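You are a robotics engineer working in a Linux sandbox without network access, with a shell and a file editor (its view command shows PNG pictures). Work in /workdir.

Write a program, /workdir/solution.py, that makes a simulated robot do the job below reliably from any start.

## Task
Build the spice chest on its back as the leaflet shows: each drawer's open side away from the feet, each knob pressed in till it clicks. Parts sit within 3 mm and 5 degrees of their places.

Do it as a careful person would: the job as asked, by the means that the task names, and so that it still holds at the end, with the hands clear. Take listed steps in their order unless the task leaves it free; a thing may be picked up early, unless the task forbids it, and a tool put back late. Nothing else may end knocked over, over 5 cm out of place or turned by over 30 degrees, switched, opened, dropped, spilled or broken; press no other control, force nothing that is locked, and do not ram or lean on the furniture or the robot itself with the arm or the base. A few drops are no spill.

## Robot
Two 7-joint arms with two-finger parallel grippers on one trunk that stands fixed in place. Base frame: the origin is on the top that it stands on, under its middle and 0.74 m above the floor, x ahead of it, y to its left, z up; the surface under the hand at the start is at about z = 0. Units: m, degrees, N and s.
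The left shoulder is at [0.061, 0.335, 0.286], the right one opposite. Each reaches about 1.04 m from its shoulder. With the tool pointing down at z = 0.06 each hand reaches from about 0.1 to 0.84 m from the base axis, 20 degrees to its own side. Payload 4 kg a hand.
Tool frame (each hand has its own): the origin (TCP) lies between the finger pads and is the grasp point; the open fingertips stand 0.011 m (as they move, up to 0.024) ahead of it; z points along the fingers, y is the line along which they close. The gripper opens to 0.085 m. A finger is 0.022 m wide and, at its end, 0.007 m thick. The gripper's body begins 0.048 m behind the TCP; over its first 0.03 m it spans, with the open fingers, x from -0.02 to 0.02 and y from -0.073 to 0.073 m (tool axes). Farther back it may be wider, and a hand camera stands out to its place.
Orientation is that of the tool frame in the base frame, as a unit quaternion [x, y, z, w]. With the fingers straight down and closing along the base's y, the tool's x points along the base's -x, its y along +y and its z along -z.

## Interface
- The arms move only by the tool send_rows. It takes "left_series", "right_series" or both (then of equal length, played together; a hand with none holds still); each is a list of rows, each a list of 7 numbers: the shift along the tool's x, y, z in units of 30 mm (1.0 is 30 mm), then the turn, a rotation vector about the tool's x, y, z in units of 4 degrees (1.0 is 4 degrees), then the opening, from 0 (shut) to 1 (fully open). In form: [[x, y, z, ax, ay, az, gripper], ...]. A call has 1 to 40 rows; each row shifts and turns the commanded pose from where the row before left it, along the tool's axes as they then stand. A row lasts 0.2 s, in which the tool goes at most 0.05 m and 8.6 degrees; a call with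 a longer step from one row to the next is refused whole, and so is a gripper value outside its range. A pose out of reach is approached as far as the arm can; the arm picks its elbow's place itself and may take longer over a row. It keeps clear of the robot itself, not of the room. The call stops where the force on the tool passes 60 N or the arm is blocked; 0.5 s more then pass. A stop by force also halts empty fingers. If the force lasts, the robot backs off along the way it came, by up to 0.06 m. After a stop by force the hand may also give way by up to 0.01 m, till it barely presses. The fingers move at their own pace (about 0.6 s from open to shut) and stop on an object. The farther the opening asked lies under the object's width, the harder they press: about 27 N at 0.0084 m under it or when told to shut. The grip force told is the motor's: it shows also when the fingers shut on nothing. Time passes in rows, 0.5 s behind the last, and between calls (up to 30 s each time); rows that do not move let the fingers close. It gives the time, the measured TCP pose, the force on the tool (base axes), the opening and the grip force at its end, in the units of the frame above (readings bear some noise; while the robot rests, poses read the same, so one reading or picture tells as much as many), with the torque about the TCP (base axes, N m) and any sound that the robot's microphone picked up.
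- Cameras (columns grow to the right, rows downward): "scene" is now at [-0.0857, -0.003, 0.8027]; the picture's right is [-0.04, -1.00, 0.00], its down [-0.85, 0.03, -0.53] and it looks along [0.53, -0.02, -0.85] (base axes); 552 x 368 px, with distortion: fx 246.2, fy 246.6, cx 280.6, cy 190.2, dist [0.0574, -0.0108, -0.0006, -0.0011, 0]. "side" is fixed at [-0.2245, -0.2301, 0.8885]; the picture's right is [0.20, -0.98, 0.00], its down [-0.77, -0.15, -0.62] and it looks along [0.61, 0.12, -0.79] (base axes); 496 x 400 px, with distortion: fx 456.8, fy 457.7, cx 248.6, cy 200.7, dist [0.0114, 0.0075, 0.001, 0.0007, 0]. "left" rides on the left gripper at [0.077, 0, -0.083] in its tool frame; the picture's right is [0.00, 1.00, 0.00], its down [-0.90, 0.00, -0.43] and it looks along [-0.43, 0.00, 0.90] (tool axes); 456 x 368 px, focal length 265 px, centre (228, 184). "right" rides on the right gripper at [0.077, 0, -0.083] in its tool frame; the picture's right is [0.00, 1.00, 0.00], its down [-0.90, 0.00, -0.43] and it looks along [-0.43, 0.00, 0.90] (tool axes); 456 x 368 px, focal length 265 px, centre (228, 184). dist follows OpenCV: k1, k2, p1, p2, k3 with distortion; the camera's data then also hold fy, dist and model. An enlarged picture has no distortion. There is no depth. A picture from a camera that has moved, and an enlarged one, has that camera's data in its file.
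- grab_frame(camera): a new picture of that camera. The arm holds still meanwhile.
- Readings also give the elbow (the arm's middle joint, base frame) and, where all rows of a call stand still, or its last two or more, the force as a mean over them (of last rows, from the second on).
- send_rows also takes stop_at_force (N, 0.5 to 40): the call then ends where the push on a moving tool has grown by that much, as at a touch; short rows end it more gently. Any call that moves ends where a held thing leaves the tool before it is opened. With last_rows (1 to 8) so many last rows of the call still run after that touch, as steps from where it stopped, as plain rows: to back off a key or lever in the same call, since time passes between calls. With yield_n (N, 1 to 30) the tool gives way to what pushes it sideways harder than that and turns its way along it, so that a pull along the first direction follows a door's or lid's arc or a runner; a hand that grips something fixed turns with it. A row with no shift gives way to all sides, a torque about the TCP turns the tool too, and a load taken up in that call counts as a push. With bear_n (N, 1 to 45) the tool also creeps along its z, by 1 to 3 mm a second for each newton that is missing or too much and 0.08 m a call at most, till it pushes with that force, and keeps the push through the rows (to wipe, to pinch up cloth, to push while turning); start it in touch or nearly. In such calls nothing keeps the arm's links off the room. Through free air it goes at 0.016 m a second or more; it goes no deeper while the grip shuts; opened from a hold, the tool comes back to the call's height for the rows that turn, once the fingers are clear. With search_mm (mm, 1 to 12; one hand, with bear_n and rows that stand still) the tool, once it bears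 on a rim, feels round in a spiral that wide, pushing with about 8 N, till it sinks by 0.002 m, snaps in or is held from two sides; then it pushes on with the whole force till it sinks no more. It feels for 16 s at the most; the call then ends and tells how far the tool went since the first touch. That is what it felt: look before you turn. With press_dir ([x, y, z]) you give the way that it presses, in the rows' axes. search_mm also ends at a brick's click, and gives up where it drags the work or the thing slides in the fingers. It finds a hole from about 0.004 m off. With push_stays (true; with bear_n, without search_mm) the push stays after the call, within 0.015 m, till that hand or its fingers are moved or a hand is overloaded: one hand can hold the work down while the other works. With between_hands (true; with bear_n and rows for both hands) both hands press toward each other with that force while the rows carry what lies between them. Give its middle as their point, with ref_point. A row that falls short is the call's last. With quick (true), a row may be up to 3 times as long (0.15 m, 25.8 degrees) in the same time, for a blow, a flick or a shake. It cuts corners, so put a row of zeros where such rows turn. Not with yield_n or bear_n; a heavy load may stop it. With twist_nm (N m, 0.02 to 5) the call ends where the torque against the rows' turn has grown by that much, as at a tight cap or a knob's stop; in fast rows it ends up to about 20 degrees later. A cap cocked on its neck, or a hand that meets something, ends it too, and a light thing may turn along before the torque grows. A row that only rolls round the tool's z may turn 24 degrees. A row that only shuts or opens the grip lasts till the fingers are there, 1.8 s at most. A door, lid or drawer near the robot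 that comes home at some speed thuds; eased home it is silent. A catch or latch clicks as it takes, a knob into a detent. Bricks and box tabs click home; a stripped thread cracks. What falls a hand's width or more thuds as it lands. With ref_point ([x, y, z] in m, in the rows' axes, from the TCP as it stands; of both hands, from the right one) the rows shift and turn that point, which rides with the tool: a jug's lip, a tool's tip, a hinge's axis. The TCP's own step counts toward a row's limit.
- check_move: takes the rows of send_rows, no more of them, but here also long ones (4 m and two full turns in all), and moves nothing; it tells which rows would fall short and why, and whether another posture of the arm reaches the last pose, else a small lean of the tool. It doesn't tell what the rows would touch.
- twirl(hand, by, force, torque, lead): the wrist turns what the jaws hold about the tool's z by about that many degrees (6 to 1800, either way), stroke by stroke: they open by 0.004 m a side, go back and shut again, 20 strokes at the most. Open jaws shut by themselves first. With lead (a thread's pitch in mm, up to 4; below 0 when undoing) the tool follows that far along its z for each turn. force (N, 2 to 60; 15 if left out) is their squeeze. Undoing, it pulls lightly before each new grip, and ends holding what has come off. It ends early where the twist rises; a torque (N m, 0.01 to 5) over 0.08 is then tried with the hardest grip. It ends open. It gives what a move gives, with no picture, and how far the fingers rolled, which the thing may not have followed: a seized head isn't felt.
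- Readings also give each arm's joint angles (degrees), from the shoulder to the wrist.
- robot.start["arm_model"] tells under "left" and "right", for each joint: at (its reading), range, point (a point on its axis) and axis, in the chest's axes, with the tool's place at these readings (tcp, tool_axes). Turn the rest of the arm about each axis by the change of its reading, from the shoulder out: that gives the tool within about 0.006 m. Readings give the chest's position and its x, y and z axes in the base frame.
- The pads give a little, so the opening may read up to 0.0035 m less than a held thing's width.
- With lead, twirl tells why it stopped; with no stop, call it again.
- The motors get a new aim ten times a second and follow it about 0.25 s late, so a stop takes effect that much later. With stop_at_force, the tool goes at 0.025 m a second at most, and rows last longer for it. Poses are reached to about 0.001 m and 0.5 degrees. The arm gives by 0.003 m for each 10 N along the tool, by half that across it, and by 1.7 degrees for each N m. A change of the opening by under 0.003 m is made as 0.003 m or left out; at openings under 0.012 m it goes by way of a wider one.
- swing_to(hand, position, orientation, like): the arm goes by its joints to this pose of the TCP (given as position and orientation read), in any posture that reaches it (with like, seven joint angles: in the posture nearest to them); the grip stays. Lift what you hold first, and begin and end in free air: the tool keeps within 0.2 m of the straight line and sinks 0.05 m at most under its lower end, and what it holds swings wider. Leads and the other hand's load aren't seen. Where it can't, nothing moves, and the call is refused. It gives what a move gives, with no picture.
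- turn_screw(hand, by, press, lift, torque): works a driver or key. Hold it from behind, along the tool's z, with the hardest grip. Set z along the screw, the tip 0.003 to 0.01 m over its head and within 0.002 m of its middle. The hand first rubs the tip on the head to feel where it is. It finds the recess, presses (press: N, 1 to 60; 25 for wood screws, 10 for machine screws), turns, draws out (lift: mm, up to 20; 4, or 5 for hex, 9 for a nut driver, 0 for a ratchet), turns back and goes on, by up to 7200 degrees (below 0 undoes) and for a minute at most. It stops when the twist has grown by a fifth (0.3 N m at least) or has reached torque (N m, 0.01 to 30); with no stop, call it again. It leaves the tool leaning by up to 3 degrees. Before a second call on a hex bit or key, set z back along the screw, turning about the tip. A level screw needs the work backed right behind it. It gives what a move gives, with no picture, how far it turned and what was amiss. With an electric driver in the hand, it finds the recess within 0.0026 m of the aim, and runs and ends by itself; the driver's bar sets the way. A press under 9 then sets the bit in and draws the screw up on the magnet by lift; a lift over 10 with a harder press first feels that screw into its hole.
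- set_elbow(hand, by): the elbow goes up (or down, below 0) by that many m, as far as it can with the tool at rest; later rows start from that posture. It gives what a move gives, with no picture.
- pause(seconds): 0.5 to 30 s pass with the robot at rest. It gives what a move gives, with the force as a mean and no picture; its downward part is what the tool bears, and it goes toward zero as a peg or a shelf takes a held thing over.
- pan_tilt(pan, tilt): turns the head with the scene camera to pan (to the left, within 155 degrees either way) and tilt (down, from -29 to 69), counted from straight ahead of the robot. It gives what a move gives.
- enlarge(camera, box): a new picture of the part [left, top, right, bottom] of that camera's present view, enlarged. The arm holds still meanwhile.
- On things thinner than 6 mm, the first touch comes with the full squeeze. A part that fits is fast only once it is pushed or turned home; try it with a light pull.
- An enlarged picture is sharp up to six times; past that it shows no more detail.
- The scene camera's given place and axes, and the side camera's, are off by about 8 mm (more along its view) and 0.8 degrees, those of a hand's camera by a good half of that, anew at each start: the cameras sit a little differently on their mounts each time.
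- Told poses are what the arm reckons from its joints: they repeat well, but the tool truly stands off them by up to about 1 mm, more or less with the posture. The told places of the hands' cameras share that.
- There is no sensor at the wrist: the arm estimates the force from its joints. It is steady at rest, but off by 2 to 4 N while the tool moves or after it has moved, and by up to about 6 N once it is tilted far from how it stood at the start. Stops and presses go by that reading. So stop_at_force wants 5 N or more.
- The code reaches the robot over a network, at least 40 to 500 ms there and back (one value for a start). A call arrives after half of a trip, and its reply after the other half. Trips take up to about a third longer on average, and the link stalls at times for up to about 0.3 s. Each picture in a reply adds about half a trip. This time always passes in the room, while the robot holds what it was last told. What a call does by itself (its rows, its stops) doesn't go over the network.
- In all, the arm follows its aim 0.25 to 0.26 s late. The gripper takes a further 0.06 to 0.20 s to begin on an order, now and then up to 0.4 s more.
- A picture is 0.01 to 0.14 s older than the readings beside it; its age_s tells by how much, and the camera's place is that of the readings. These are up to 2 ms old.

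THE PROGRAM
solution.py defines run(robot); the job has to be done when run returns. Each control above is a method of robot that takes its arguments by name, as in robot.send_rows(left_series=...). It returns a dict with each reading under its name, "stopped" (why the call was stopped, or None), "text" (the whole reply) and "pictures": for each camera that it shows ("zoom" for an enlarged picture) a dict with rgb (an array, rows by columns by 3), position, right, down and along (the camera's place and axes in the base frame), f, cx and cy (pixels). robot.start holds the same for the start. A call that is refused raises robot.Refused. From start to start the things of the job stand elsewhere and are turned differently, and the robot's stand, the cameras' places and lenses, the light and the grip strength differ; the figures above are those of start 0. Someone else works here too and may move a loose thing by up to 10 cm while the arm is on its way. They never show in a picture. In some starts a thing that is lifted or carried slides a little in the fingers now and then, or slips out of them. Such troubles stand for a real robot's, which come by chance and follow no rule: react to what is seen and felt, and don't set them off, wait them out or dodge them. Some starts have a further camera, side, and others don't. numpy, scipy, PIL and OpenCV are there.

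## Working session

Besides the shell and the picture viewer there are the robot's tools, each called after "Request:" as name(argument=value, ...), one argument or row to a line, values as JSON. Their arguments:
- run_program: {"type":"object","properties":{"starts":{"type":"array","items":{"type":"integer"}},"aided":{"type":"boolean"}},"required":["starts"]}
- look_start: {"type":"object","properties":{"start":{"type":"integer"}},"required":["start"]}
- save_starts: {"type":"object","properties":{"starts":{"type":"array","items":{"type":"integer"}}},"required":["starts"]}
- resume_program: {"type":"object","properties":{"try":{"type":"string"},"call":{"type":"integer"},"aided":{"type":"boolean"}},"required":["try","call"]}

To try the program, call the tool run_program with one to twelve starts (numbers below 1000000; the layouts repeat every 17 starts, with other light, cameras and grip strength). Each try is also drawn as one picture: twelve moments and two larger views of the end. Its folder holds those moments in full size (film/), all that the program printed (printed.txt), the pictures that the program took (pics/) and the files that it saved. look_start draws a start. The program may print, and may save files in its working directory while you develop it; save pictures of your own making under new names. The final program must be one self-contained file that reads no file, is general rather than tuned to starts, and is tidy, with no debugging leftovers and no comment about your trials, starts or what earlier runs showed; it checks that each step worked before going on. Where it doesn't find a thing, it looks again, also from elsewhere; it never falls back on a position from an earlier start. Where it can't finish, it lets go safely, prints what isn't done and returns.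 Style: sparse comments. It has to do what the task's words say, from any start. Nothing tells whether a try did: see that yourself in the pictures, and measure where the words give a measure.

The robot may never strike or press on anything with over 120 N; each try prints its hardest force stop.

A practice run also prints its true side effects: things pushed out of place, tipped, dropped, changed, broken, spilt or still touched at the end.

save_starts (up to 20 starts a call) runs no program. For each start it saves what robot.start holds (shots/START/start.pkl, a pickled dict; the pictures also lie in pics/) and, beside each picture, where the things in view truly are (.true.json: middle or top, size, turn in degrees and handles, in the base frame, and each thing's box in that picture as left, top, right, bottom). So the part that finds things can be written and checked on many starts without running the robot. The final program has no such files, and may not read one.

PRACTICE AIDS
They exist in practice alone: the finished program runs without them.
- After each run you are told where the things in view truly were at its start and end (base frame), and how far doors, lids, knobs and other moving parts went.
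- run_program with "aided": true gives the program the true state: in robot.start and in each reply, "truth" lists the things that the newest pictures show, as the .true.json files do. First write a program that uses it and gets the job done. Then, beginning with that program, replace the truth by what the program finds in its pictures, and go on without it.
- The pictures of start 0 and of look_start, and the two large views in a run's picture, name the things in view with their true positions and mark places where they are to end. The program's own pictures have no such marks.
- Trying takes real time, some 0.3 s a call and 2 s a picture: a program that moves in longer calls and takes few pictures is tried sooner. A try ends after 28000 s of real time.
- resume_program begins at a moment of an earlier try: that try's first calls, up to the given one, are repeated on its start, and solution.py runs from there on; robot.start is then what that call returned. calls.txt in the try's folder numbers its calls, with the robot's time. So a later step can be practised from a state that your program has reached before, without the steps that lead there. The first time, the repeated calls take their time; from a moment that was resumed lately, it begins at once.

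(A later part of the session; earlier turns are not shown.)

```bash
cd /workdir; cat src/e_*.py
```

```text
# ---------------------------------------------------------------- moving and looking

SWIVELS = np.radians((0, 35, -35))
SIGHT = np.array([-np.sin(np.radians(17.6)), 0, np.cos(np.radians(17.6))])
TALLEST = 0.094
ANYTHING = Box.between((-0.5, -0.9, 0), (1.2, 0.9, TALLEST))


def viewpoints(target, distances, leans, yaws=range(0, 360, 30)):
    """Tool poses whose camera sees the target along yaw, the sight line leaning from plumb by lean."""
    return [shift(*target) @ facing(yaw, lean - 17.6) @ shift(*-(CAMERA[:3, 3] + SIGHT * distance))
            for distance in distances for lean in leans for yaw in yaws]


def effort(q0, q1):
    return norm((q1 - q0) * (1, 1, 1, 1, 1, 1, 0.5))


def strain(q):
    """How awkward a posture is: a swivelled elbow, a straight or much turned wrist, a stretched arm."""
    return abs(q[2]) + max(abs(q[4]) - 0.8, 0) + 4 * max(0.55 - q[5], 0) + 2 * max(0.5 - q[3], 0) + max(abs(q[0]) - 2, 0)


class Rig:
    """The robot among the things that it knows of."""

    def __init__(self, robot):
        self.robot = robot
        self.arms = [Arm(name, robot.start) for name in ('left', 'right')]
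        self.cameras = {name: Camera(name, robot.start['pictures'][name]) for name in ('left', 'right', 'scene')}
        self.things, self.lost = [], []
        self.unknown = [Box.between((0.1, -0.8, 0), (1.2, 0.9, 0.28))]
        self.busy = self.arms[0]
        self.heard = ''

    def call(self, control, **arguments):
        reply = getattr(self.robot, control)(**arguments)
        self.heard += str(reply.get('heard', ''))
        for arm in self.arms:
            arm.read(reply)
        for arm in self.arms:
            if arm.held:
                arm.held.T = arm.T @ arm.hold
                told = arm.name + '_series' in arguments and 'left the tool' in (reply['stopped'] or '')
                if told or arm.opening < 0.004:
                    thing, arm.held, arm.aim = arm.held, None, arm.T
                    self.forget(thing)
                    raise Trouble(f'a {thing.shape.name} slipped out of the {arm.name} hand')
        return reply

    def forget(self, thing):
        self.things.remove(thing)
        self.lost.append(thing)

    def other(self, arm):
        return self.arms[arm is self.arms[0]]

    def boxes(self, *left_out):
        left_out += tuple(arm.held for arm in self.arms)
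        return [box for thing in self.things if thing not in left_out for box in thing.boxes()]

    def follow(self, arm, poses, rest=0, **options):
        """Sends the tool through the poses, and returns the reply."""
        poses = list(poses)
        poses += (poses[-1:] or [arm.aim]) * rest
        while poses:
            rows, poses = [], line(arm.aim, poses[0], 0.045, 8.3) + poses[1:]
            for T in poses[:40]:
                step = untwist(inv(arm.aim) @ T)
                rows.append(np.r_[step[:3] / 0.03, np.degrees(step[3:]) / 4, arm.grip / FULL_OPENING].tolist())
                arm.aim = T
            reply = self.call('send_rows', **{arm.name + '_series': rows}, **options)
            distance, angle = gap(arm.aim, arm.T)
            astray = reply['stopped'] or distance > 0.0015 or angle > 0.8
            arm.aim = arm.T if astray else blend(arm.aim, arm.T, 0.35)
            poses = [] if reply['stopped'] else poses[40:]
        return reply

    def move(self, arm, T):
        """A straight move through free air."""
        for _ in range(3):
            reply = self.follow(arm, line(arm.aim, T, 0.02), rest=1)
            distance, angle = gap(arm.T, T)
            if reply['stopped']:
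                raise Trouble(f'the {arm.name} arm was stopped: {reply["stopped"]}')
            if distance < 0.002 and angle < 1:
                return
        if distance > 0.003 or angle > 1.5:
            raise Trouble(f'the {arm.name} arm fell short')

    def centre(self, arm, T, point):
        """Moves to T, and on by the arm's least steps till this point of the tool is as near its place as can be."""
        self.move(arm, T)
        for _ in range(5):
            turn = np.degrees(Rotation.from_matrix(T[:3, :3] @ arm.T[:3, :3].T).as_rotvec())
            miss = (apply(T, point) - apply(arm.T, point)) * (1, 1, 0)
            turn, miss = np.sign(turn) * (abs(turn) > 0.38) * 0.5, np.sign(miss) * (abs(miss) > 0.00062) * 0.001
            if not turn.any() and not miss.any():
                break
            turned = twist(np.r_[0, 0, 0, np.radians(turn)])[:3, :3] @ arm.aim[:3, :3]
            self.follow(arm, [rigid(turned, arm.aim[:3, 3] + miss * (not turn.any()))], rest=1)
        self.log('near', _, (apply(T, point) - apply(arm.T, point)) * 1000, untwist(inv(T) @ arm.T)[3:] * 57)

    def sink(self, arm, z, force, step=0.004):
        """Lowers the tool to the height z, or till it touches."""
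        return self.feel(arm, raised(arm.aim, z - arm.aim[2, 3]), force, step)

    def feel(self, arm, T, force=8.0, step=0.004):
        """A slow straight move that ends at a touch; returns the reply."""
        return self.follow(arm, line(arm.aim, T, step), stop_at_force=force)

    def open(self, arm, opening):
        arm.grip = float(np.clip(opening, 0, FULL_OPENING))
        return self.follow(arm, [], rest=2)

    def room(self, arm, Q, opening, left_out=(), load=None, parked=True, margin=0.0):
        """The other arm counts as parked, if so asked, unless it holds something."""
        other = self.other(arm)
        boxes = self.boxes(*left_out) + self.unknown + (other.held.boxes() if other.held else [])
        boxes += [EASEL_BERTH.moved(thing.T) for thing in self.things if thing.shape is EASEL]
        spheres = other.spheres(other.parking if parked and not other.held else other.q)
        return arm.room(Q, opening, boxes, spheres, load, margin)

    def postures(self, arm, options, opening, left_out=(), load=None):
        """For each option, a list of poses: joint angles that pass through them with room, or None."""
        options = np.array(options)
        found = [None] * len(options)
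        for swivel in SWIVELS:
            wanted = np.array([i for i, Q in enumerate(found) if Q is None])
            if len(wanted):
                Q, usable = arm.solve(options[wanted].reshape(-1, 4, 4), swivel)
                Q = Q.reshape(len(wanted), -1, 7)
                usable = usable.reshape(len(wanted), -1).all(1) & (abs(np.diff(Q, axis=1)) < 0.9).all((1, 2))
                if usable.any():
                    room = self.room(arm, Q[usable].reshape(-1, 7), opening, left_out, load)
                    usable[usable] = room.reshape(usable.sum(), -1).min(1) > 0
                for i, path in zip(wanted[usable], Q[usable]):
                    found[i] = path
        return found

    def exits(self, arm, q, room):
        """Straight, free ways up from the posture q, each as its postures and their heights; the plumb one first."""
        T = arm.forward(q[None])[0][0]
        least, exits = min(room(q[None])[0], 0) - 0.001, []
        for way in [(0, 0, 1), -T[:3, 2]] + [apply(spin('z', yaw), (0.4, 0, 1)) for yaw in range(0, 360, 60)]:
            shifts = np.arange(0, 0.5, 0.0125)[:, None] * unit(np.array(way, float))
            Q, free = arm.solve([shift(*each) @ T for each in shifts], seed=q)
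            count = max(np.argmin(np.r_[free & (room(Q) > least), False]), 1)
            exits.append((Q[:count], T[2, 3] + shifts[:count, 2]))
            if exits[-1][1][-1] > 0.45:
                break
        return exits

    def route(self, arm, q, opening):
        """The lowest way to the posture q: up, across by the joints, and down; as postures."""
        room = lambda Q, margin=0.0: self.room(arm, Q, opening, load=arm.load(), parked=False, margin=margin)
        ends = [self.exits(arm, each, room) for each in (arm.q, q)]
        least = min(room(np.array([arm.q, q])).min(), 0) - 0.001
        lower, upper = sorted(exits[0][1][0] for exits in ends)
        heights = np.r_[lower, np.arange(lower + 0.03, upper, 0.04), np.arange(upper, max(upper, 0.45) + 0.06, 0.025)]
        tries = list(itertools.product((0.025, 0.008), np.outer((0, 0.25, 0.5), (0, -1, 0, 0.3, 0, 0.7, 0)), heights))
        bows = np.random.default_rng(0).normal(size=(60, 7)) * (0.6, 0.3, 0, 0.4, 0.2, 0.3, 0.4)
        for margin, bow, height in tries + list(itertools.product([0.015], bows, (0.2, 0.3, 0.42))):
            best = [max(exits, key=lambda each: min(each[1][-1], height)) for exits in ends]
            up, down = (Q[:np.searchsorted(levels, height - 1e-6) + 1] for Q, levels in best)
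            share = np.linspace(0, 1, int((abs(down[-1] - up[-1]) + 2 * abs(bow)).max() / 0.03) + 2)[:, None]
            across = up[-1] * (1 - share) + down[-1] * share + np.sin(np.pi * share) * bow
            bent = across[:, [3, 5]] > np.minimum(across[[0, -1]].min(0)[[3, 5]], 0.25) - 0.01
            if bent.all() and arm.lowest(across) > TALLEST + 0.012 and room(across, margin).min() > least:
                return np.vstack([up[1:], across]), down[::-1]
        return None, None

    def sweep(self, arm, Q):
        poses = list(arm.forward(Q)[0])
        rows, last = [], arm.aim
        for T, following in zip(poses, poses[1:] + [None]):
            if following is None or max(np.divide(gap(last, following), (0.03, 7))) > 1:
                rows += line(last, T, 0.04, 8)
                last = T
        reply = self.follow(arm, rows, rest=1)
        if reply['stopped']:
            raise Trouble(f'the {arm.name} arm was stopped: {reply["stopped"]}')
        return gap(arm.T, last)[0]

    def travel(self, arm, q, opening=None, alone=False):
        """Goes round all known things to the posture q; the other arm makes way first, unless it holds something."""
        if not alone and not self.other(arm).held:
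            self.park(self.other(arm))
            self.busy = arm
        if opening is not None:
            arm.grip = opening
        for _ in range(3):
            across, down = self.route(arm, q, arm.opening if opening is None else opening)
            if across is None and arm.T[2, 3] < 0.2:
                self.move(arm, raised(arm.T, 0.06))
            elif across is not None and self.sweep(arm, across) < 0.01:
                if abs(arm.q - down[0]).max() > np.radians(18):
                    self.straighten(arm, down[0])
                if len(down) == 1 or self.sweep(arm, down) < 0.005:
                    return
        raise Trouble(f'the {arm.name} arm finds no way')

    def straighten(self, arm, q):
        """Brings the elbow and the wrist back to the planned posture."""
        T = arm.forward(q[None])[0][0]
        room = self.room(arm, np.linspace(arm.q, q, 9), arm.opening, load=arm.load(), parked=False)
        if room.min() > min(room[0], room[-1], 0) - 0.004:
            try:
                self.call('swing_to', hand=arm.name, position=T[:3, 3].tolist(), like=np.degrees(q).tolist(),
                          orientation=Rotation.from_matrix(T[:3, :3]).as_quat().tolist())
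                arm.aim = arm.T
            except self.robot.Refused:
                pass

    def park(self, arm):
        if gap(arm.T, arm.forward(arm.parking[None])[0][0])[0] > 0.02:
            self.travel(arm, arm.parking, alone=True)

    def look(self, name, around=None, zoom=5.0):
        """A picture from a camera, enlarged round the given points if there are any."""
        arm = next((arm for arm in self.arms if arm.name == name), None)
        spheres = np.vstack([MAST[:12] * (1, 1, 1, 0.48)] + [each.spheres(each.q, each is not arm) for each in self.arms])
        camera = self.cameras[name]
        if around is None and arm:
            picture = self.robot.grab_frame(camera=name)['pictures'][name]
        else:
            camera.told = arm.T @ CAMERA if arm else camera.told
            picture = self.robot.enlarge(camera=name, box=camera.frame(around, zoom))['pictures']['zoom']
        return View(picture, camera, spheres, arm and arm.opening)

    def vantages(self, poses, arms, opening):
        """The ways to bring a hand to one of the poses: the pose's index, the arm and its posture."""
        return [(i, arm, Q[0]) for arm in (arms or self.arms) if len(poses)
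                for i, Q in enumerate(self.postures(arm, [[T] for T in poses], opening, load=arm.load())) if Q is not None]

    def toil(self, arm, q):
        return effort(arm.q, q) + 2 * strain(q) + (arm is not self.busy)

    def visit(self, poses, arms=None, opening=FULL_OPENING, penalties=None):
        """Brings a hand to the handiest of the poses; returns its arm, or None if all are out of reach."""
        penalties = np.zeros(len(poses)) if penalties is None else penalties
        choices = sorted(self.vantages(poses, arms, opening), key=lambda way: self.toil(*way[1:]) + penalties[way[0]])
        for _, arm, q in choices[:1]:
            self.travel(arm, q, None if arm.held else opening)
            return arm
```

```bash
cd /workdir; cat src/f_find.py src/f_search.py
```

```text
# ---------------------------------------------------------------- telling the parts

def lock_on(T, view, span):
    """The carcass in one picture of a camera whose place is known only roughly."""
    best = (T, 0.0)
    for rise in (0, 0.006, -0.006, 0.012, -0.012, 0.018, -0.018):
        guess = shift(*unit(view.T[:3, 3] - T[:3, 3]) * rise) @ T
        best = max(best, fit(CARCASS, slide(CARCASS, guess, [view], span=span), [view], reach=0.004, doubt=UNCALIBRATED),
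                   key=lambda found: found[1])
        if best[1] > 0.9:
            break
    return best


def find_carcass(view, plan):
    matches = plan.matches(plan.votes([view], 'red', (0.01, 0.08)), 0.095, 0.095, 0.5, ring=0.016)
    fits = [lock_on(T @ spin('z', yaw), view, 0.012) for _, T in matches[:2] for yaw in (0, 90, 180, 270)]
    return max(fits, key=lambda found: found[1], default=(None, 0.0))


def calibrate(T, views, doubt=ON_TABLE):
    """Finds how a camera sits on its mount from its pictures of the carcass, and the carcass's pose."""
    locks = [(view, *lock_on(T, view, 0.024)) for view in views]
    pairs = [(view, observe(CARCASS, own, view, (), 0.001)) for view, own, share in locks if share > 0.8]
    if len(pairs) < min(3, len(views)):
        return T, 0.0
    T = adjust(T, T, pairs, doubt, [views[0].camera], rounds=15)[0]
    return fit(CARCASS, levelled(T), [view for view, _ in pairs], (), 0.002, doubt, [views[0].camera])


def find_easel(view):
    """Searches for the pose at which the leaflet's ten drawings stand out from the paper beside them."""
    drawings = list(itertools.product((0.128, 0.218), (-0.15, -0.05, 0.05, 0.15))) + [(0.046, -0.1), (0.046, 0.1)]
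    probes = apply(LEAN, [(x, y + aside, 0) for aside in (0, -0.05, 0.05) for x, y in drawings])
    red, yellow, _ = view.chroma()
    warmth = cv2.GaussianBlur(red + yellow, (0, 0), 0.008 * view.f)
    spots = np.stack(np.meshgrid(np.arange(0.1, 0.9, 0.012), np.arange(-0.6, 0.7, 0.012), 0), -1).reshape(-1, 3)
    best = (0.0, None)
    for yaw in range(-120, 121, 3):
        pixels = view.project(spots[:, None] + apply(spin('z', yaw), probes))
        on, left, right = view.sample(warmth, pixels).reshape(len(spots), 3, -1).swapaxes(0, 1)
        scores = np.clip((on - np.maximum(left, right)) / 0.2, -1, 1).mean(1)
        if scores.max() > best[0]:
            best = (scores.max(), flat(*spots[scores.argmax(), :2], yaw))
    if best[0] < 0.4:
        return None, best[0]
    return fit(EASEL, best[1], [view], reach=0.008, doubt=(0.006, 0.006, 0.003, 0.005, 0.005, 0.02))[0], best[0]


def settle(shape, T, views, boxes, span=0.008):
    return fit(shape, slide(shape, T, views, boxes, span), views, boxes, reach=0.003, slack=0.0008)


def apart(things, least):
    """The things, best first, without those that lie on a better one."""
    kept = []
    for thing in things:
        if all(other.shape.bounds.moved(other.T).distance(thing.middle) > least for other in kept):
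            kept.append(thing)
    return kept


def find_holes(view, boxes, plan):
    """Dark spots in cream faces at the height of a standing drawer: rows of x, y and how dark."""
    pixels = view.project(np.dstack([plan.xy, np.full(plan.xy.shape[:2], DEPTH)]))
    light = cv2.GaussianBlur(view.sample(view.chroma()[2], pixels), (0, 0), 0.0015 / plan.cell)
    cream = view.sample((view.colour('cream') * view.mask(boxes)).astype(np.float32), pixels)
    n = round(0.011 / plan.cell)
    ring = cv2.circle(np.zeros((2 * n + 1, 2 * n + 1), np.uint8), (n, n), n, 1)
    dark = (cv2.erode(light, ring) - light) * (cv2.erode(cream, ring) > 0.5)
    spots = (dark > 0.2) & (dark == cv2.dilate(dark, np.ones_like(ring)))
    return np.c_[plan.xy[spots], dark[spots]]


def find_drawers(views, boxes, plan):
    """Tries each kind of drawer round each hole, the plainest views first."""
    holes = [(view, x, y) for view in views for x, y, _ in find_holes(view, boxes, plan)]
    holes.sort(key=lambda hole: -hole[0].f * hole[0].T[2, 3] / norm(hole[0].T[:3, 3] - (*hole[1:], DEPTH)) ** 2)
    found = []
    for view, x, y in holes[:60]:
        if all(share < 0.85 or shape.bounds.moved(T).distance((x, y, 0.04)) > 0 for shape, T, share in found):
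            for shape in DRAWERS:
                poses = np.array([flat(x, y, yaw) @ shift(-shape.holes[0]) for yaw in range(0, 360, 3)])
                T = sharpest(shape, poses, [view], boxes, 0.003, above=DEPTH - 0.002)
                T, share = settle(shape, T, [view], boxes, 0.005)
                if share > 0.65 and view.sees(apply(T, shape.points), boxes).mean() > 0.6:
                    found.append((shape, T, share))
    found.sort(key=lambda each: -each[2] - 0.1 * (each[0] is LONG_DRAWER))
    return apart([Thing(shape, T) for shape, T, _ in found], 0.01)


def find_green(shape, views, boxes, plan):
    votes = plan.votes(views, 'green or red' if shape is RACK else 'green', (0.019,), boxes)
    votes = cv2.morphologyEx(votes, cv2.MORPH_CLOSE, np.ones((4, 4)))
    for _, T in plan.matches(votes, *shape.half[:2], 0.3)[:1]:
        return Thing(shape, settle(shape, T, views, boxes, 0.012)[0])


def find_boards(rack, views, boxes):
    """Two of the rack's three slots hold a shelf, and the other one holds the dividers."""
    slots = [rack @ shift(0, y, FLOOR) for y in (-0.042, 0, 0.042)]
    shelves = [settle(DOUBLE_SHELF, T, views, boxes) for T in slots]
    order = np.argsort([share for _, share in shelves])
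    found = [(DOUBLE_SHELF, *shelves[i]) for i in order[1:]]
    boxes = boxes + [DOUBLE_SHELF.bounds.moved(T) for _, T, _ in found]
    pairs = [[(shape, *settle(shape, slots[order[0]] @ shift(x), views, boxes))
              for shape, x in ((WIDE_DIVIDER, -aside), (NARROW_DIVIDER, aside))] for aside in (-0.045, 0.045)]
    found += max(pairs, key=lambda pair: pair[0][2] + pair[1][2])
    return [Thing(shape, T) for shape, T, _ in found], min(share for _, _, share in found)


def face_steps(thing, side, view, boxes, places, heights):
    """The steps in brightness at upright lines on one long face, or None if the view does not show it."""
    eye = apply(inv(thing.T), view.T[:3, 3]) - (0, side * thing.shape.half[1], np.mean(heights))
    if side * unit(eye)[1] < 0.15 or abs(eye[0]) > 1.2 * abs(eye[1]) + 0.02:
        return None
    light, steps = view.chroma()[2], []
    for place in places:
        x, z = np.meshgrid(place + np.linspace(-0.003, 0.003, 13), np.linspace(*heights, 12))
        X = apply(thing.T, np.dstack([x, np.full(x.shape, side * thing.shape.half[1]), z]))
        rows = view.sees(X.reshape(-1, 3), boxes).reshape(x.shape).all(1)
        if rows.sum() < 5:
            return None
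        profile = view.sample(light, view.project(X[rows]))
        steps.append(abs(np.median(profile[:, 5:] - profile[:, :-5], axis=0)).max())
    return steps


def grooved(shelf, side, view, boxes, heights=(0.05, 0.075)):
    steps = face_steps(shelf, side, view, boxes, (-0.0045, 0.0045), heights)
    return steps and sum(steps) / 2


def hollow(drawer, side, view, boxes):
    a = drawer.shape.half[0] - 0.0065
    steps = face_steps(drawer, side, view, boxes, (-a, a), (0.025, 0.062))
    return steps and sum(steps) / 2


def find_knobs(views, boxes):
    found = []
    for view in views:
        count, labels, stats, centres = cv2.connectedComponentsWithStats(view.colour('brown') * view.mask(boxes))
        for label, spot in zip(range(1, count), view.onto(centres[1:], 0.01)):
            scale = view.f / apply(inv(view.T), spot)[2]
            if 2.2e-4 < stats[label, 4] / scale ** 2 < 7.5e-4 and (AREA[:2] < spot[:2]).all() and (spot[:2] < AREA[2:]).all():
                blob = (labels == label).astype(np.uint8)
                depth = cv2.distanceTransform(blob, cv2.DIST_L2, 5)
                head = np.argwhere(depth > 0.85 * depth.max()).mean(0)[::-1]
                pixels = np.argwhere(blob)[:, ::-1]
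                far = norm(pixels - head, axis=1)
                head, tip = view.onto([head], 0.0104)[0], view.onto([pixels[far > 0.85 * far.max()].mean(0)], 0.005)[0]
                T, share = fit(KNOB, lying(*head[:2], heading(tip - head)), [view], boxes, 0.003, LYING)
                if share > 0.6:
                    found.append((share + min(scale, 3000) / 1e4, Thing(KNOB, T)))
    return apart([knob for _, knob in sorted(found, key=lambda each: -each[0])], 0.003)


# ---------------------------------------------------------------- searching for a part that may lie in any way

FREE = (0.004, 0.004, 0.004, 0.08, 0.08, 0.08)
BEARINGS = 16
CHANCE = np.random.default_rng(0)


class Clues:
    """What a view shows beside the known things: patches of a part's colour, and edges by their bearing."""

    def __init__(self, view, colour, things):
        self.view, (width, height) = view, view.size
        grid = np.dstack(np.meshgrid(np.arange(0.5, width, 2), np.arange(0.5, height, 2)))
        ends = apply(view.T, np.dstack([(grid - view.centre) / view.f, np.ones(grid.shape[:2])]))
        depth, faces, twin = np.full(grid.shape[:2], 9.0), np.zeros(grid.shape[:2]), np.zeros(grid.shape[:2])
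        solids = [(box, thing.shape.colour) for thing in things for box in thing.boxes()]
        for n, (box, own) in enumerate(solids):
            share, face = box.cross(view.T[:3, 3], ends)
            nearer = share < depth
            depth[nearer], faces[nearer] = share[nearer], 3 * n + 1 + face[nearer]
            twin[nearer] = own != 'green'
        full = lambda image: cv2.resize(image.astype(np.float32), (width, height), interpolation=cv2.INTER_NEAREST)
        grown = lambda image, n: cv2.dilate(image, np.ones((n, n)))
        clear = cv2.erode(view.mask(), np.ones((5, 5))) > 0
        self.depth = grown(full(depth), 3) * clear
        own = view.colour('cream') if colour == 'pale' else view.colour(colour) | view.colour('red')
        foreign = view.colour('red' if colour == 'pale' else 'cream') & ~own | view.empty()
        self.stray = own & ~foreign & (grown(full(twin), 7) == 0) & clear
        self.patches = self.stray - 1.5 * foreign
        self.distances = self.edge_distances(clear & (grown(full(faces), 5) == -grown(-full(faces), 5)))

    def edge_distances(self, where):
        """For each bearing and pixel, the distance to the next sharp, straight edge that runs that way."""
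        angles = np.arange(BEARINGS) * np.pi / BEARINGS
        normals = np.c_[-np.sin(angles), np.cos(angles)]
        offsets = np.dstack(np.meshgrid(np.arange(-8, 9), np.arange(-8, 9)))
        kernels = [(offsets @ n) * np.exp(-(offsets ** 2).sum(2) / 32 - (offsets @ n) ** 2) for n in normals]
        steps = [norm(cv2.filter2D(self.view.image, -1, kernel / kernel[kernel > 0].sum()), axis=2) for kernel in kernels]
        strongest, distances = np.max(steps, axis=0), []
        for step, normal in zip(steps, normals):
            aside = {n: cv2.warpAffine(step, np.c_[np.eye(2), n * normal], step.shape[::-1]) for n in (-3, -1, 1, 3)}
            edges = where & (step >= np.maximum(aside[1], aside[-1])) & (step > 0.8 * strongest)
            edges &= step - np.minimum(aside[3], aside[-3]) > max(4.0, 4 * np.median(step))
            distances.append(cv2.distanceTransform((~edges).astype(np.uint8), cv2.DIST_L2, 3))
        return np.array(distances)

    def look_up(self, poses, X):
        """For points of the posed part: pixels, their rows and columns, depths, and whether they are in sight."""
        X = apply_each(poses, X)
        depth = np.maximum(X[..., 2], 0.02)
        pixels = X[..., :2] / depth[..., None] * self.view.f + self.view.centre
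        u, v = np.moveaxis(np.clip(pixels + 0.5, 0, self.view.size - 1).astype(int), -1, 0)
        inside = (u > 0) & (v > 0) & (u < self.view.size[0] - 1) & (v < self.view.size[1] - 1)
        return pixels, v, u, depth, inside & (self.depth[v, u] > depth - 0.004)

    def score(self, hull, poses, blur):
        poses = inv(self.view.T) @ poses
        eyes = -np.einsum('nji,nj->ni', poses[:, :3, :3], poses[:, :3, 3])
        turned = lambda points, normals: eyes @ normals.T - (points * normals).sum(1)
        _, v, u, depth, seen = self.look_up(poses, hull.points)
        areas = np.maximum(turned(hull.points, hull.normals), 0) * hull.areas * self.view.f ** 2 / depth ** 3
        score = 0.04 * (areas * seen * self.patches[v, u]).sum(1)
        if len(hull.middles):
            pixels, v, u, _, seen = self.look_up(poses, hull.middles)
            along = self.look_up(poses, hull.middles + hull.spans)[0] - pixels
            bearing = np.round(np.arctan2(along[..., 1], along[..., 0]) / np.pi * BEARINGS).astype(int) % BEARINGS
            seen &= np.maximum(*[turned(hull.middles, normals) for normals in hull.flanks]) > 0
            near = 1 / (1 + (self.distances[bearing, v, u] / blur) ** 2)
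            score += (norm(along, axis=2) * seen * (near - 0.3)).sum(1)
        return score


class Hull:
    """Points spread over the faces of a shape's boxes and, but for a knob, along their edges."""

    def __init__(self, shape):
        faces, edges, axes = [], [], np.eye(3)
        for box, (i, j, k) in itertools.product(shape.boxes, ((0, 1, 2), (1, 2, 0), (2, 0, 1))):
            counts = np.clip(np.ceil(box.half / (0.005 if shape is KNOB else 0.011)), 1, 6).astype(int)
            steps = [((np.arange(n) + 0.5) * 2 / n - 1) * half for n, half in zip(counts, box.half)]
            cell, out = 2 * box.half / counts, axes * box.half
            for side, a, b in itertools.product((-1, 1), steps[j], steps[k]):
                faces.append((box.T[:3, 3] + side * out[i] + a * axes[j] + b * axes[k], side * axes[i], cell[j] * cell[k]))
            for s, t, a in itertools.product((-1, 1), (-1, 1), steps[i] if shape is not KNOB else ()):
                edges.append((box.T[:3, 3] + a * axes[i] + s * out[j] + t * out[k], cell[i] * axes[i], s * axes[j], t * axes[k]))
        self.points, self.normals, self.areas = map(np.array, zip(*faces))
        self.middles, self.spans, *self.flanks = np.reshape(edges, (-1, 4, 3)).swapaxes(0, 1)


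def overlap(shape, poses, boxes):
    """How deep the posed part reaches into the top or the boxes."""
    X = apply_each(poses, shape.skin(0.03) * (0.5, 0.5, 1) if shape is KNOB else shape.skin(0.03))
    depth = -X[..., 2].min(1)
    for box in boxes:
        near = box.distance(poses[:, :3, 3]) < norm(shape.half) * 2
        depth[near] = np.maximum(depth[near], -box.distance(X[near]).min(1, initial=1))
    return depth


def search(shape, views, things, centre, guesses=()):
    """Breeds poses of the part that fit the views ever better; returns the best few."""
    hull, clues, middle = Hull(shape), [Clues(view, shape.colour, things) for view in views], shape.bounds.T
    boxes = [box for thing in things if thing.shape is not RACK for box in thing.boxes()]
    boxes = [box for box in boxes if box.distance(centre) < 0.25]

    def merit(poses, blur):
        total = sum(each.score(hull, poses, blur) for each in clues)
        return total - len(views) * 4e4 * np.maximum(overlap(shape, poses, boxes) - 0.004, 0)

    spots = centre * (1, 1, 0) + CHANCE.uniform((-0.17, -0.17, 0), (0.17, 0.17, 0.14), (60000, 3))
    votes = sum(each.patches[v, u] * seen for each in clues for _, v, u, _, seen in [each.look_up(inv(each.view.T)[None], spots)])[0]
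    odds = np.exp(1.5 * votes - norm(spots[:, :2] - centre[:2], axis=1) / 0.1)
    spots = spots[CHANCE.choice(len(spots), 8000, p=odds / odds.sum())]
    angles = CHANCE.uniform(-180, 180, (len(spots), 3))
    for axis, share in ((1, 0.4), (2, 0.8)):
        level = CHANCE.random(len(spots)) < share
        angles[level, axis] = 90 * np.round(angles[level, axis] / 90)
    poses = rigids(Rotation.from_euler('ZXY', angles, degrees=True), spots) @ inv(middle)
    poses = np.array(list(guesses) + list(poses[np.argsort(-merit(poses, 6))[:64]]))
    for count, blur in [(len(poses), 6)] * 6 + [(32, 4)] * 8 + [(16, 2.5)] * 10 + [(6, 1.5)] * 10:
        n = count * 40
        twists = CHANCE.normal(size=(n, 6)) * (CHANCE.random((n, 6)) < 0.35) * blur * 0.001 * np.exp(CHANCE.uniform(-1.5, 1.8, (n, 1)))
        pivots = middle[:3, 3] + CHANCE.integers(-1, 2, (n, 3)) * shape.half
        turns = Rotation.from_rotvec(twists[:, 3:] / shape.half.max() * 1.5)
        changes = rigids(turns, pivots - turns.apply(pivots) + twists[:, :3]).reshape(count, -1, 4, 4)
        changes[:, 0] = np.eye(4)
        brood = poses[:count, None] @ changes
        scores = merit(brood.reshape(-1, 4, 4), blur).reshape(count, -1)
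        poses = brood[np.arange(count), scores.argmax(1)][np.argsort(-scores.max(1))]
    return poses, np.sort(scores.max(1))[::-1]


def emptiness(shape, T, views, boxes):
    """The share of the posed part's faces at which the views show no wood, and how many views see it."""
    X, empty = apply(T, Hull(shape).points), []
    for view in views:
        empty += list(view.sample(view.empty().astype(np.float32), view.project(X)[None])[0][view.sees(X, boxes)])
    return np.mean(empty or 0), len(empty) / len(X)


def holed(shape, T, views, boxes):
    """Above 0 where the views show a drawer's holes at this pose, below 0 where they show a plain face."""
    angle, votes = np.linspace(0, 2 * np.pi, 12, endpoint=False), 0
    for view, x in itertools.product(views, shape.holes):
        ring, disc = (apply(T, np.c_[x + r * np.cos(angle), r * np.sin(angle), np.full(12, DEPTH)]) for r in (0.011, 0.002))
        if unit(view.T[:3, 3] - disc[0]) @ T[:3, 2] > 0.25 and view.sees(ring, boxes).all():
            around, inside = (view.sample(view.chroma()[2], view.project(X)[None]) for X in (ring, disc))
            votes += 2 if np.percentile(around, 20) - np.percentile(inside, 20) > 0.18 else -1
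    return votes


def likenesses(shape, T):
    """The poses in which the part's outline is the same."""
    turns = range(0, 360, 180 if shape.half[0] > 0.05 or shape in BOARDS else 90)
    return [T @ about_middle(spin('y', turn) @ spin('z', flip)) for turn in turns for flip in (0, 180)]


def upward(shape, T, views, boxes):
    """Of the poses that look alike, the one with a drawer's front in its place, and else the most upright one."""
    if shape is KNOB:
        return T @ spin('z', heading(T[2, :2]))
    return max(likenesses(shape, T), key=lambda each: holed(shape, each, views, boxes) + 0.4 * each[2, 2])


def roam(shape, T, views, boxes):
    """Finds an upright thing that was pushed aside."""
    steps = np.arange(-0.11, 0.111, 0.01)
    found = [settle(shape, T, views, boxes, 0.012)]
    for yaw in (0, 8, -8, 16, -16, 24, -24, 32, -32):
        if found[-1][1] < 0.7:
            poses = np.array([shift(x, y) for x in steps for y in steps]) @ T @ spin('z', yaw)
            found.append(settle(shape, sharpest(shape, poses, views, boxes, 0.007), views, boxes, 0.012))
    return max(found, key=lambda each: each[1])
```

```bash
cd /workdir; cat src/g_survey.py src/h_grip.py
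```

```text
# ---------------------------------------------------------------- finding the kit

QUARTERS = [Box.between((x0, y0, 0), (x1, y1, 0.09)).corners()
            for x0, x1 in ((-0.1, 0.42), (0.36, 0.95)) for y0, y1 in ((-0.45, 0.12), (0.06, 0.66))]
LOOKOUTS = [(0, -0.12), (0, 0.12), (0.2, 0.25), (0.2, -0.22), (0.15, 0.55), (0.45, 0.45), (0.45, 0.15), (0.45, -0.12),
            (0.4, -0.42), (0.75, -0.25), (0.8, 0.05), (0.72, 0.35), (0.22, 0), (0.1, -0.52), (-0.08, 0.5)]


class Surveyor(Rig):
    def begin(self):
        """Finds the carcass and the leaflet, and learns how the cameras sit on their mounts."""
        for arm in self.arms:
            self.move(arm, raised(arm.T, max(0.36 - arm.T[2, 3], 0)))
        for arm in self.arms:
            self.park(arm)
        pan = self.robot.start['head pan, tilt'][0]
        for aside, tilt in ((0, 56), (-15, 52), (15, 60)):
            self.call('pan_tilt', pan=pan + aside, tilt=tilt)
            self.call('pause', seconds=0.5)
            whole = self.look('scene')
            whole.camera.learn_tint([whole])
            easel, _ = find_easel(whole)
            chest, share = find_carcass(whole, Plan(cell=0.004))
            if easel is not None and share > 0.6:
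                break
        else:
            raise Trouble('the carcass or the leaflet is not to be seen')
        self.easel, self.chest = Thing(EASEL, easel), Thing(CARCASS, levelled(chest))
        self.things, self.unknown = [self.easel, self.chest], [ANYTHING]
        close = self.look('scene', CARCASS.bounds.moved(chest).corners(0.02))
        views = [self.look('scene', corners) for corners in QUARTERS]
        for arm in self.arms[::-1]:
            views += self.circle(arm)
            for x, y in ((0.65, 0.13), (0.25, 0.15), (0.25, 0.45)) if arm.side > 0 else ((0.65, -0.12), (0.25, -0.2)):
                views += self.overlook((x, y, 0), 0.45, [arm])
        calibrate(self.chest.T, [close], FIXED)
        self.easel.T = fit(EASEL, levelled(easel), views, reach=0.012, doubt=(0.01, 0.01, 0.001, 0.005, 0.005, 0.03))[0]
        return views

    def circle(self, arm):
        """Calibrates the hand's camera on the carcass, with the hand turned, leant and set off in several ways."""
        target = apply(self.chest.T, (0, 0, RIM))
        ways = [(-10, 0), (20, 0.08), (-10, 0), (20, -0.08)]
        options = []
        for lean, aside in ways:
            poses = [[T @ shift(y=aside)] for T in viewpoints(target, [0.25], [lean], range(0, 360, 15))]
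            options.append([Q[0] for Q in self.postures(arm, poses, FULL_OPENING) if Q is not None])
        views = []
        for spread in (2.4, 1.6):
            for own, roll in zip(options, np.linspace(-spread, spread, 4) * (1 if arm.q[6] < 0 else -1)):
                misfit = lambda q: abs(q[6] - roll) + abs(q[2]) + 0.7 * all(q is not other for other in own)
                self.travel(arm, min(sum(options, []), key=misfit))
                views.append(self.look(arm.name, CARCASS.bounds.moved(self.chest.T).corners(0.025)))
            T, share = calibrate(self.chest.T, views)
            if share > 0.8:
                self.chest.T = levelled(T)
                views[0].camera.learn_tint(views, self.boxes())
                return views
        raise Trouble(f'the {arm.name} camera does not make out the carcass')

    def overlook(self, target, distance, arms=None):
        poses = viewpoints(target, [distance], [0, 15, 30, 45])
        arm = self.visit(poses, arms, penalties=np.repeat([0, 1, 2, 4], len(poses) // 4))
        return [self.look(arm.name)] if arm else []

    def face(self, thing, sides, height, steep, distance=0.23, arms=None):
        """Brings a hand's camera before a long face of an upright thing; returns its arm, or None."""
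        shape, yaw = thing.shape, heading(thing.T[:3, 0])
        boxes, poses, penalties = self.boxes(thing), [], []
        for holder in self.arms:
            if holder.held:
                boxes += [Box(shift(*sphere[:3]), [0.75 * sphere[3]] * 3) for sphere in holder.spheres(holder.q, False)]
        for side, lean, turn in itertools.product(sides, (steep, steep - 10, steep + 15, 8 - steep), range(-45, 46, 15)):
            probes = apply(thing.T, [(x * min(shape.half[0], 0.03), side * shape.half[1], height) for x in (-1, 1)])
            T = viewpoints(probes.mean(0), [distance], [lean], [yaw - 90 * side * np.sign(lean) + turn])[0]
            if not any(box.hides(apply(T, CAMERA[:3, 3]), probes).any() for box in boxes):
                poses.append(T)
                penalties.append(abs(turn) / 20 + (lean != steep))
        return self.visit(poses, arms, penalties=penalties)

    def close_up(self, arm, thing):
        return self.look(arm.name, thing.shape.bounds.moved(thing.T).corners(0.012))

    def loose(self, *shapes):
        return [thing for thing in self.things if thing.shape in shapes and thing.seat is None]

    def notice(self, views):
        """Takes note of the drawers and knobs in the views that are not yet known."""
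        if sum(thing.shape in DRAWERS for thing in self.things) < 5:
            self.things += find_drawers(views, self.boxes(), Plan(cell=0.002))
        self.things += find_knobs(views, self.boxes())

    def missing(self, shape):
        return KIT[shape] > sum(thing.shape is shape for thing in self.things)

    def surround(self, centre):
        """Pictures of a place from five sides that lie far apart."""
        target = np.r_[centre[:2], 0.05]
        poses = viewpoints(target, [0.31], (0, 22, -22, 40, -35))
        poses = [T for T in poses if not any(box.hides(apply(T, CAMERA[:3, 3]), target) for box in self.easel.boxes())]
        ways, sights = self.vantages(poses, None, FULL_OPENING), np.array([T[:3, :3] @ SIGHT for T in poses])
        apart, views = 1 + 3 * (-sights[:, 2] - 1), []
        for _ in range(5 * bool(ways)):
            i, arm, q = max(ways, key=lambda way: 9 * apart[way[0]] - self.toil(*way[1:]))
            self.travel(arm, q, FULL_OPENING)
            views.append(self.look(arm.name))
            apart = np.minimum(apart if len(views) > 1 else 0.8, norm(sights - sights[i], axis=1))
        return views

    def place_chest(self, T):
        self.chest.T = T
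        for thing in self.things:
            if thing.seat is not None:
                thing.T = T @ thing.seat

    def retrace(self, thing, views):
        """Measures a known thing anew, and forgets a part that is gone."""
        shape, boxes = thing.shape, self.boxes(thing)
        if shape is CARCASS:
            boxes = self.boxes(thing, *[part for part in self.things if part.seat is not None])
        if emptiness(shape, thing.T, views, boxes)[1] < 0.6:
            return
        if shape in (RACK, BLOCK):
            boards = [board for board in self.loose(*BOARDS) if shape is RACK and not board.fallen
                      and RACK.bounds.moved(thing.T).distance(board.T[:3, 3]) < 0]
            T, share = roam(shape, thing.T, views, self.boxes(thing, *boards))
            for each in boards + [thing] if share > 0.5 else ():
                each.T = T @ inv(thing.T) @ each.T
        elif shape is CARCASS:
            T, share = roam(shape, levelled(thing.T), views, boxes)
            self.place_chest(T if share > 0.5 else thing.T)
        else:
            T, share = (fit(shape, thing.T, views, boxes, 0.004, FREE, slack=0.001) if thing.fallen
                        else settle(shape, thing.T, views, boxes, 0.012))
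            thing.T = T if share > 0.5 else thing.T
            if emptiness(shape, thing.T, views, boxes)[0] > 0.12 or share < 0.25:
                self.forget(thing)
        self.log('retrace', shape.name, share, thing in self.things)

    def seek(self, shape, views, centre):
        """Searches the views for a part that may have fallen in any way."""
        boxes = self.boxes()
        seats = [self.chest.T @ seat for each, seat in STEPS if each is shape]
        guesses = [raised(T, z) for T in seats for z in (0, 0.03, 0.06) if norm(T[:2, 3] - centre[:2]) < 0.1]
        poses, scores = search(shape, views, self.things, centre, guesses)
        doubt = FREE[:5] + (0.001,) if shape is KNOB else FREE
        fits = [fit(shape, upward(shape, T, views, boxes), views, boxes, 0.003, doubt, slack=0.001) for T in poses[:3]]
        T, share = max(fits, key=lambda each: each[1])
        empty, seen = emptiness(shape, T, views, boxes)
        self.log('seek', shape, T, share, empty, seen, scores)
        if share > 0.55 and empty < 0.12 and seen > 0.3:
            thing = Thing(shape, T)
            if shape is not KNOB and not thing.fallen:
                thing.T = levelled(T, FLOOR * (T[2, 3] > FLOOR / 2))
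            self.things.append(thing)

    def review(self, centre, shape):
        """Looks at a place from all round for a part, and brings what is known of the things there up to date."""
        views = self.surround(centre)
        near = [thing for thing in self.things if thing.seat is None and thing is not self.easel
                and thing.shape.bounds.moved(thing.T).distance(np.r_[centre[:2], 0.01]) < 0.15]
        self.log('review', centre, shape.name)
        for thing in sorted(near, key=lambda each: -each.shape.half.prod() - (each.shape is RACK)):
            if thing.shape is KNOB:
                self.forget(thing)
            else:
                self.retrace(thing, views)
        self.things += find_drawers(views, self.boxes(), Plan(cell=0.002)) if any(map(self.missing, DRAWERS)) else []
        for each in sorted({shape} | {thing.shape for thing in near}, key=lambda each: -norm(each.half)):
            if each is not KNOB and self.missing(each):
                self.seek(each, views, centre)
        self.things += find_knobs(views, self.boxes())
        if shape is KNOB and self.missing(KNOB):
            self.seek(KNOB, views, centre)
        self.lost = [thing for thing in self.lost if self.missing(thing.shape) and not any(
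            other.shape is thing.shape and norm(other.middle - thing.middle) < 0.01 for other in self.things)]

    def strays(self, view, shape):
        """The places of patches in the part's colour that nothing known accounts for."""
        _, _, stats, centres = cv2.connectedComponentsWithStats(Clues(view, shape.colour, self.things).stray.astype(np.uint8))
        spots = view.onto(centres, 0.02)
        areas = stats[:, 4] * (norm(spots - view.T[:3, 3], axis=1) / view.f) ** 2 / (4 * shape.half[0] * shape.half[2])
        plausible = (areas > 0.15) & (areas < 3) & (spots[:, :2] > AREA[:2]).all(1) & (spots[:, :2] < AREA[2:]).all(1)
        return list(spots[plausible])

    def hunt(self, shape, found):
        """Looks from one place after another till the test is met, first where such a part was last seen."""
        trail = [thing.middle for thing in self.lost[::-1] if thing.shape is shape]
        spots = sorted(LOOKOUTS, key=lambda spot: norm(spot - trail[0][:2])) if trail else LOOKOUTS
        leads, searched = trail[:2], []
        for spot in spots + [None]:
            for lead in leads:
                if not found() and all(norm((lead - other)[:2]) > 0.06 for other in searched):
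                    self.review(lead, shape)
                    searched.append(lead)
            if found():
                return
            views = self.overlook((*spot, 0), 0.36) if spot else []
            self.notice(views)
            leads = [lead for view in views if trail and not found() for lead in self.strays(view, shape)]
        raise Trouble(f'a {shape.name} is not to be found')

    def find_rack(self, views):
        """Finds the rack and tells the boards in it."""
        rack = find_green(RACK, views, self.boxes(), Plan())
        for spot in [None] * 3 + LOOKOUTS:
            views = self.overlook(rack.middle if rack else (*(spot or LOOKOUTS[-3]), 0), 0.33)
            rack = find_green(RACK, views, self.boxes(), Plan()) if views else None
            if rack:
                boards, share = find_boards(rack.T, views, self.boxes() + rack.boxes())
                if share > 0.5:
                    self.things += [rack] + boards
                    return self.tell_shelves(rack)
        raise Trouble('the rack with its boards is not to be found')

    def tell_shelves(self, rack):
        """The shelf with a plain face has a single groove; its frame is turned to face the groove."""
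        shelves = self.loose(SINGLE_SHELF, DOUBLE_SHELF)
        for shelf, side in itertools.product(sorted(shelves, key=lambda each: norm(each.middle - rack.middle)), (1, -1)):
            arm = self.face(shelf, [side], 0.06, 24)
            if arm:
                view = self.close_up(arm, shelf)
                T, share = settle(shelf.shape, levelled(shelf.T, FLOOR), [view], self.boxes(shelf), 0.006)
                depth = grooved(Thing(shelf.shape, T), side, view, self.boxes(shelf))
                self.log('groove', side, share, depth)
                if share > 0.6 and depth is not None and depth < 0.08:
                    shelf.shape, shelf.T, shelf.known = SINGLE_SHELF, T @ spin('z', 180 * (side > 0)), True
                    return
        raise Trouble('the shelves cannot be told apart')

    def tell_drawer(self, drawer):
        """Checks the drawer's kind and turns its frame to face the open side; False if it is not there."""
        base = self.busy.base - drawer.middle
        first = 1 if drawer.T[:3, 1] @ base > 0 else -1
        for steep, side in itertools.product((32, 50), (first, -first)):
            arm = self.face(drawer, [side], 0.04, steep)
            if arm:
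                view, boxes = self.close_up(arm, drawer), self.boxes(drawer)
                kinds = [LONG_DRAWER] if drawer.shape is LONG_DRAWER else [DEEP_DRAWER, SHALLOW_DRAWER]
                fits = [(*settle(shape, levelled(drawer.T), [view], boxes), shape) for shape in kinds]
                T, share, shape = max(fits, key=lambda each: each[1])
                if share < 0.7:
                    return False
                drawer.shape, drawer.T = shape, T
                depth = hollow(drawer, side, view, boxes)
                self.log('hollow', shape.name, side, share, depth)
                if depth is not None and not 0.06 < depth < 0.15:
                    drawer.T, drawer.known = T @ spin('z', 180 * ((side > 0) != (depth > 0.1))), True
                    return True
        raise Trouble(f'the open side of a {drawer.shape.name} is not to be seen')

    def take_stock(self):
        views = self.begin()
        self.things += find_drawers(views, self.boxes(), Plan(cell=0.002))
        block = find_green(BLOCK, views, self.boxes(), Plan())
        self.things += [block] if block else []
        self.find_rack(views)
        self.things += find_knobs(views, self.boxes())
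        self.hunt(DEEP_DRAWER, lambda: len(self.loose(*DRAWERS)) >= 5)
        self.unknown = []
        corners = [thing.middle for thing in self.things] + [arm.base for arm in self.arms]
        self.ground = cv2.convexHull(np.array(corners)[:, :2].astype(np.float32))


# ---------------------------------------------------------------- choosing how to take a part

Grip = collections.namedtuple('Grip', 'cost T hold width opening rough', defaults=(False,))
HOVER = 0.06
RELEASE = 0.007


def upright_grips(shape):
    """Grips on the top of a standing part; each with the tool's pose in the part's frame."""
    depth = 0.02 if shape in BOARDS else 0.015
    for yaw, pitch, roll, offset in itertools.product((0, 90, 180, 270), (0, 15, -15, 30, -30, 45, -45), (0, 10, -10),
                                                      (0, 0.03, -0.03, 0.05, -0.05)):
        span, width = shape.half[1::-1] * (1, 2) if yaw % 180 else shape.half[:2] * (1, 2)
        if width < 0.08 and (not offset or span > 0.08) and not (roll and (shape in BOARDS or yaw % 180)):
            sine = np.sin(np.radians(pitch))
            tip = spin('z', yaw) @ shift(0.008 * sine - offset, 0, DEPTH - depth + 0.003 * abs(sine))
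            T, unrolled = (tip @ facing(0, pitch, angle) @ shift(z=-fingertip(width)) for angle in (roll, 0))
            cost = abs(pitch) / 15 + abs(roll) / 2 + abs(offset) / 0.006 + 2 * bool(yaw % 180)
            yield Grip(cost, T, inv(unrolled), width, min(width + (0.03 if roll else 0.02), FULL_OPENING))


def knob_grips():
    """Grips on a lying knob. Those that show its peg to the camera can set it in; the rough ones only shift it."""
    across = itertools.product((48, 40, 55, 32, 15, 0, -20, -40), (0, 8, -8, 15, -15), [0])
    skewed = itertools.product((0, 15, -15, 30, -30, 45, -45), (0, 14, -14), (20, -20, 40, -40, 65, -65, 90))
    for (lean, roll, skew), flip in itertools.product(list(across) + list(skewed), (0, 180)):
        (sine, rolled, skewing), low = abs(np.sin(np.radians((lean, roll, skew)))), 0.005 * np.clip(lean / 25, -1, 1)
        ahead = (0.0084 - (0.011 - abs(low)) * sine - 0.02 * rolled) / np.cos(np.radians(lean))
        width = 0.02 + 0.012 * skewing
        if ahead > 0.0025:
            T = spin('y', 78) @ shift(0.009 * skewing ** 2) @ facing(180 + skew, -lean, roll * bool(skew))
            T = T @ shift(low, 0, min(ahead, 0.008) - fingertip(width)) @ spin('z', flip)
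            rough = bool(skew or flip or lean < 30)
            cost = abs(roll) / 6 + (4 + abs(lean) / 30 + 2 * skewing if rough else abs(lean - 48) / 20)
            yield Grip(cost, spin('z', 0 if skew else roll) @ T, inv(T), width, width + 0.014, rough)


def grips_of(shape):
    return list(knob_grips() if shape is KNOB else upright_grips(shape))


def lift_of(shape):
    return 0.045 if shape is KNOB else 0.115


def alike(shape, T):
    """The poses in which the part looks the same."""
    turns = range(0, 360, 15) if shape is KNOB else (0, 180) if shape in BOARDS[1:] else (0,)
    return [T @ spin('z', turn) for turn in turns]


class Planner(Surveyor):
    def reachable(self, arm, thing, pairs, left_out=()):
        """For each pair of a pose of the part and a grip, the posture from which to take it, or None."""
        found, lift = [None] * len(pairs), lift_of(thing.shape)
        for opening in {grip.opening for _, grip in pairs}:
            chosen = [i for i, (_, grip) in enumerate(pairs) if grip.opening == opening]
            tools = [pairs[i][0] @ pairs[i][1].T for i in chosen]
            paths = [[T @ shift(z=-HOVER), T @ shift(z=-HOVER / 2), T, raised(T, lift / 2), raised(T, lift)] for T in tools]
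            for i, Q in zip(chosen, self.postures(arm, paths, opening, left_out)):
                found[i] = None if Q is None else Q[0]
        return found

    def picks(self, thing):
        grips, picks = grips_of(thing.shape), []
        T = lying(*thing.T[:2, 3], heading(-thing.T[:3, 2])) if thing.shape is KNOB else thing.T
        for arm in self.arms:
            for grip, q in zip(grips, self.reachable(arm, thing, [(T, grip) for grip in grips])):
                if q is not None:
                    picks.append((grip.cost + strain(q) + 0.5 * (arm is not self.busy), arm, grip, q))
        return sorted(picks, key=lambda pick: pick[0])

    def shortfall(self, thing, tool, width):
        """How far above its place the hand has to let go of the part for want of room, or None if too far."""
        hand = hand_spheres(width + RELEASE)
        rises = np.arange(0, 0.005 if thing.shape is KNOB else 0.034, 0.002)
        X = apply(tool, hand[:, :3]) + rises[:, None, None] * (0, 0, 1)
        room = np.min([X[..., 2]] + [box.distance(X) for box in self.boxes(thing)], axis=0) - hand[:, 3] - hand[:, 4]
        return next((rise for rise, least in zip(rises, room.min(1)) if least > 0), None)

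    def landings(self, arm, thing, hold, width, goals):
        """The goals to which the part so held can be brought: cost, goal, and the posture above it."""
        options = []
        for goal in goals:
            T = goal @ inv(hold)
            rise = self.shortfall(thing, T, width)
            if rise is not None:
                above = 0.12 - (goal @ thing.shape.bounds.T)[2, 3] + thing.shape.half[2] + 0.045 * (thing.shape is KNOB)
                options.append((rise, goal, [raised(T, above), raised(T, (above + rise) / 2), raised(T, rise)]))
        paths = self.postures(arm, [path for _, _, path in options], width + RELEASE, (thing,)) if options else []
        return sorted(((rise / 0.01 + strain(Q[0]) + 0.1 * abs(Q[0, 6]) + 0.3 * abs(Q[0, 4]), goal, Q[0])
                       for (rise, goal, _), Q in zip(options, paths) if Q is not None), key=lambda each: each[0])

    def direct(self, thing, picks, goals):
        """The best pick that can also be landed at one of the goals."""
        best, landings = (np.inf, None), {}
        for cost, arm, grip, q in picks:
            if cost < best[0]:
                key = arm, grip.hold.tobytes()
                if key not in landings:
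                    landings[key] = self.landings(arm, thing, grip.hold, grip.width, goals)
                for extra, goal, _ in landings[key][:1]:
                    best = min(best, (cost + extra, (arm, grip, q, goal)), key=lambda each: each[0])
        return best

    def free_spots(self, thing):
        """Places on the top, within the ground that the kit covers, with room round them; the roomiest first."""
        spots = np.stack(np.meshgrid(np.arange(0.15, 0.7, 0.03), np.arange(-0.45, 0.6, 0.03), 0.01), -1).reshape(-1, 3)
        spots = spots[[cv2.pointPolygonTest(self.ground, spot[:2].tolist(), False) > 0 for spot in spots]]
        room = np.min([box.distance(spots) for box in self.boxes(thing)] + [norm(spots - arm.base, axis=1) - 0.12
                                                                              for arm in self.arms], axis=0)
        room -= norm(thing.shape.half[:2])
        chosen = []
        for i in np.argsort(0.1 * norm(spots - self.chest.middle, axis=1) - np.minimum(room, 0.09)):
            if room[i] > 0.025 and all(norm(spots[i] - spot) > 0.08 for spot in chosen):
                chosen.append(spots[i])
        return chosen[:8]

    def stopovers(self, thing, goals):
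        """Poses on the top from which the part can be brought to a goal with a good grip."""
        make = lying if thing.shape is KNOB else flat
        poses = [make(x, y, yaw) for x, y, _ in self.free_spots(thing) for yaw in range(0, 360, 45)]
        grips = sorted(grips_of(thing.shape), key=lambda grip: grip.cost)[:3]
        usable = np.zeros(len(poses), bool)
        for arm, grip in itertools.product(self.arms, grips):
            if poses and self.landings(arm, thing, grip.hold, grip.width, goals):
                postures = self.reachable(arm, thing, [(T, grip) for T in poses], (thing,))
                usable |= [q is not None and strain(q) < 0.3 for q in postures]
        return [T for T, good in zip(poses, usable) if good]

    def plan(self, thing, goals):
        """How to take the part, and a stopover on the top if that is wanted to change the grip."""
        stopovers = None
        for caution in (1.0, 0.5, 0.15):
            for arm in self.arms:
                arm.caution = caution
            picks = self.picks(thing)
            cost, way = self.direct(thing, [pick for pick in picks if not pick[2].rough], goals)
            if way and cost < min(picks[0][0] + 6, 9):
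                return way[:3], None
            stopovers = stopovers or self.stopovers(thing, goals)
            other_cost, other = self.direct(thing, picks, stopovers)
            if other and (not way or other_cost < cost - 2 and not thing.relaid):
                return other[:3], other[3]
            if way:
                return way[:3], None
        raise Trouble(f'no hand can take a {thing.shape.name} to its place')
```

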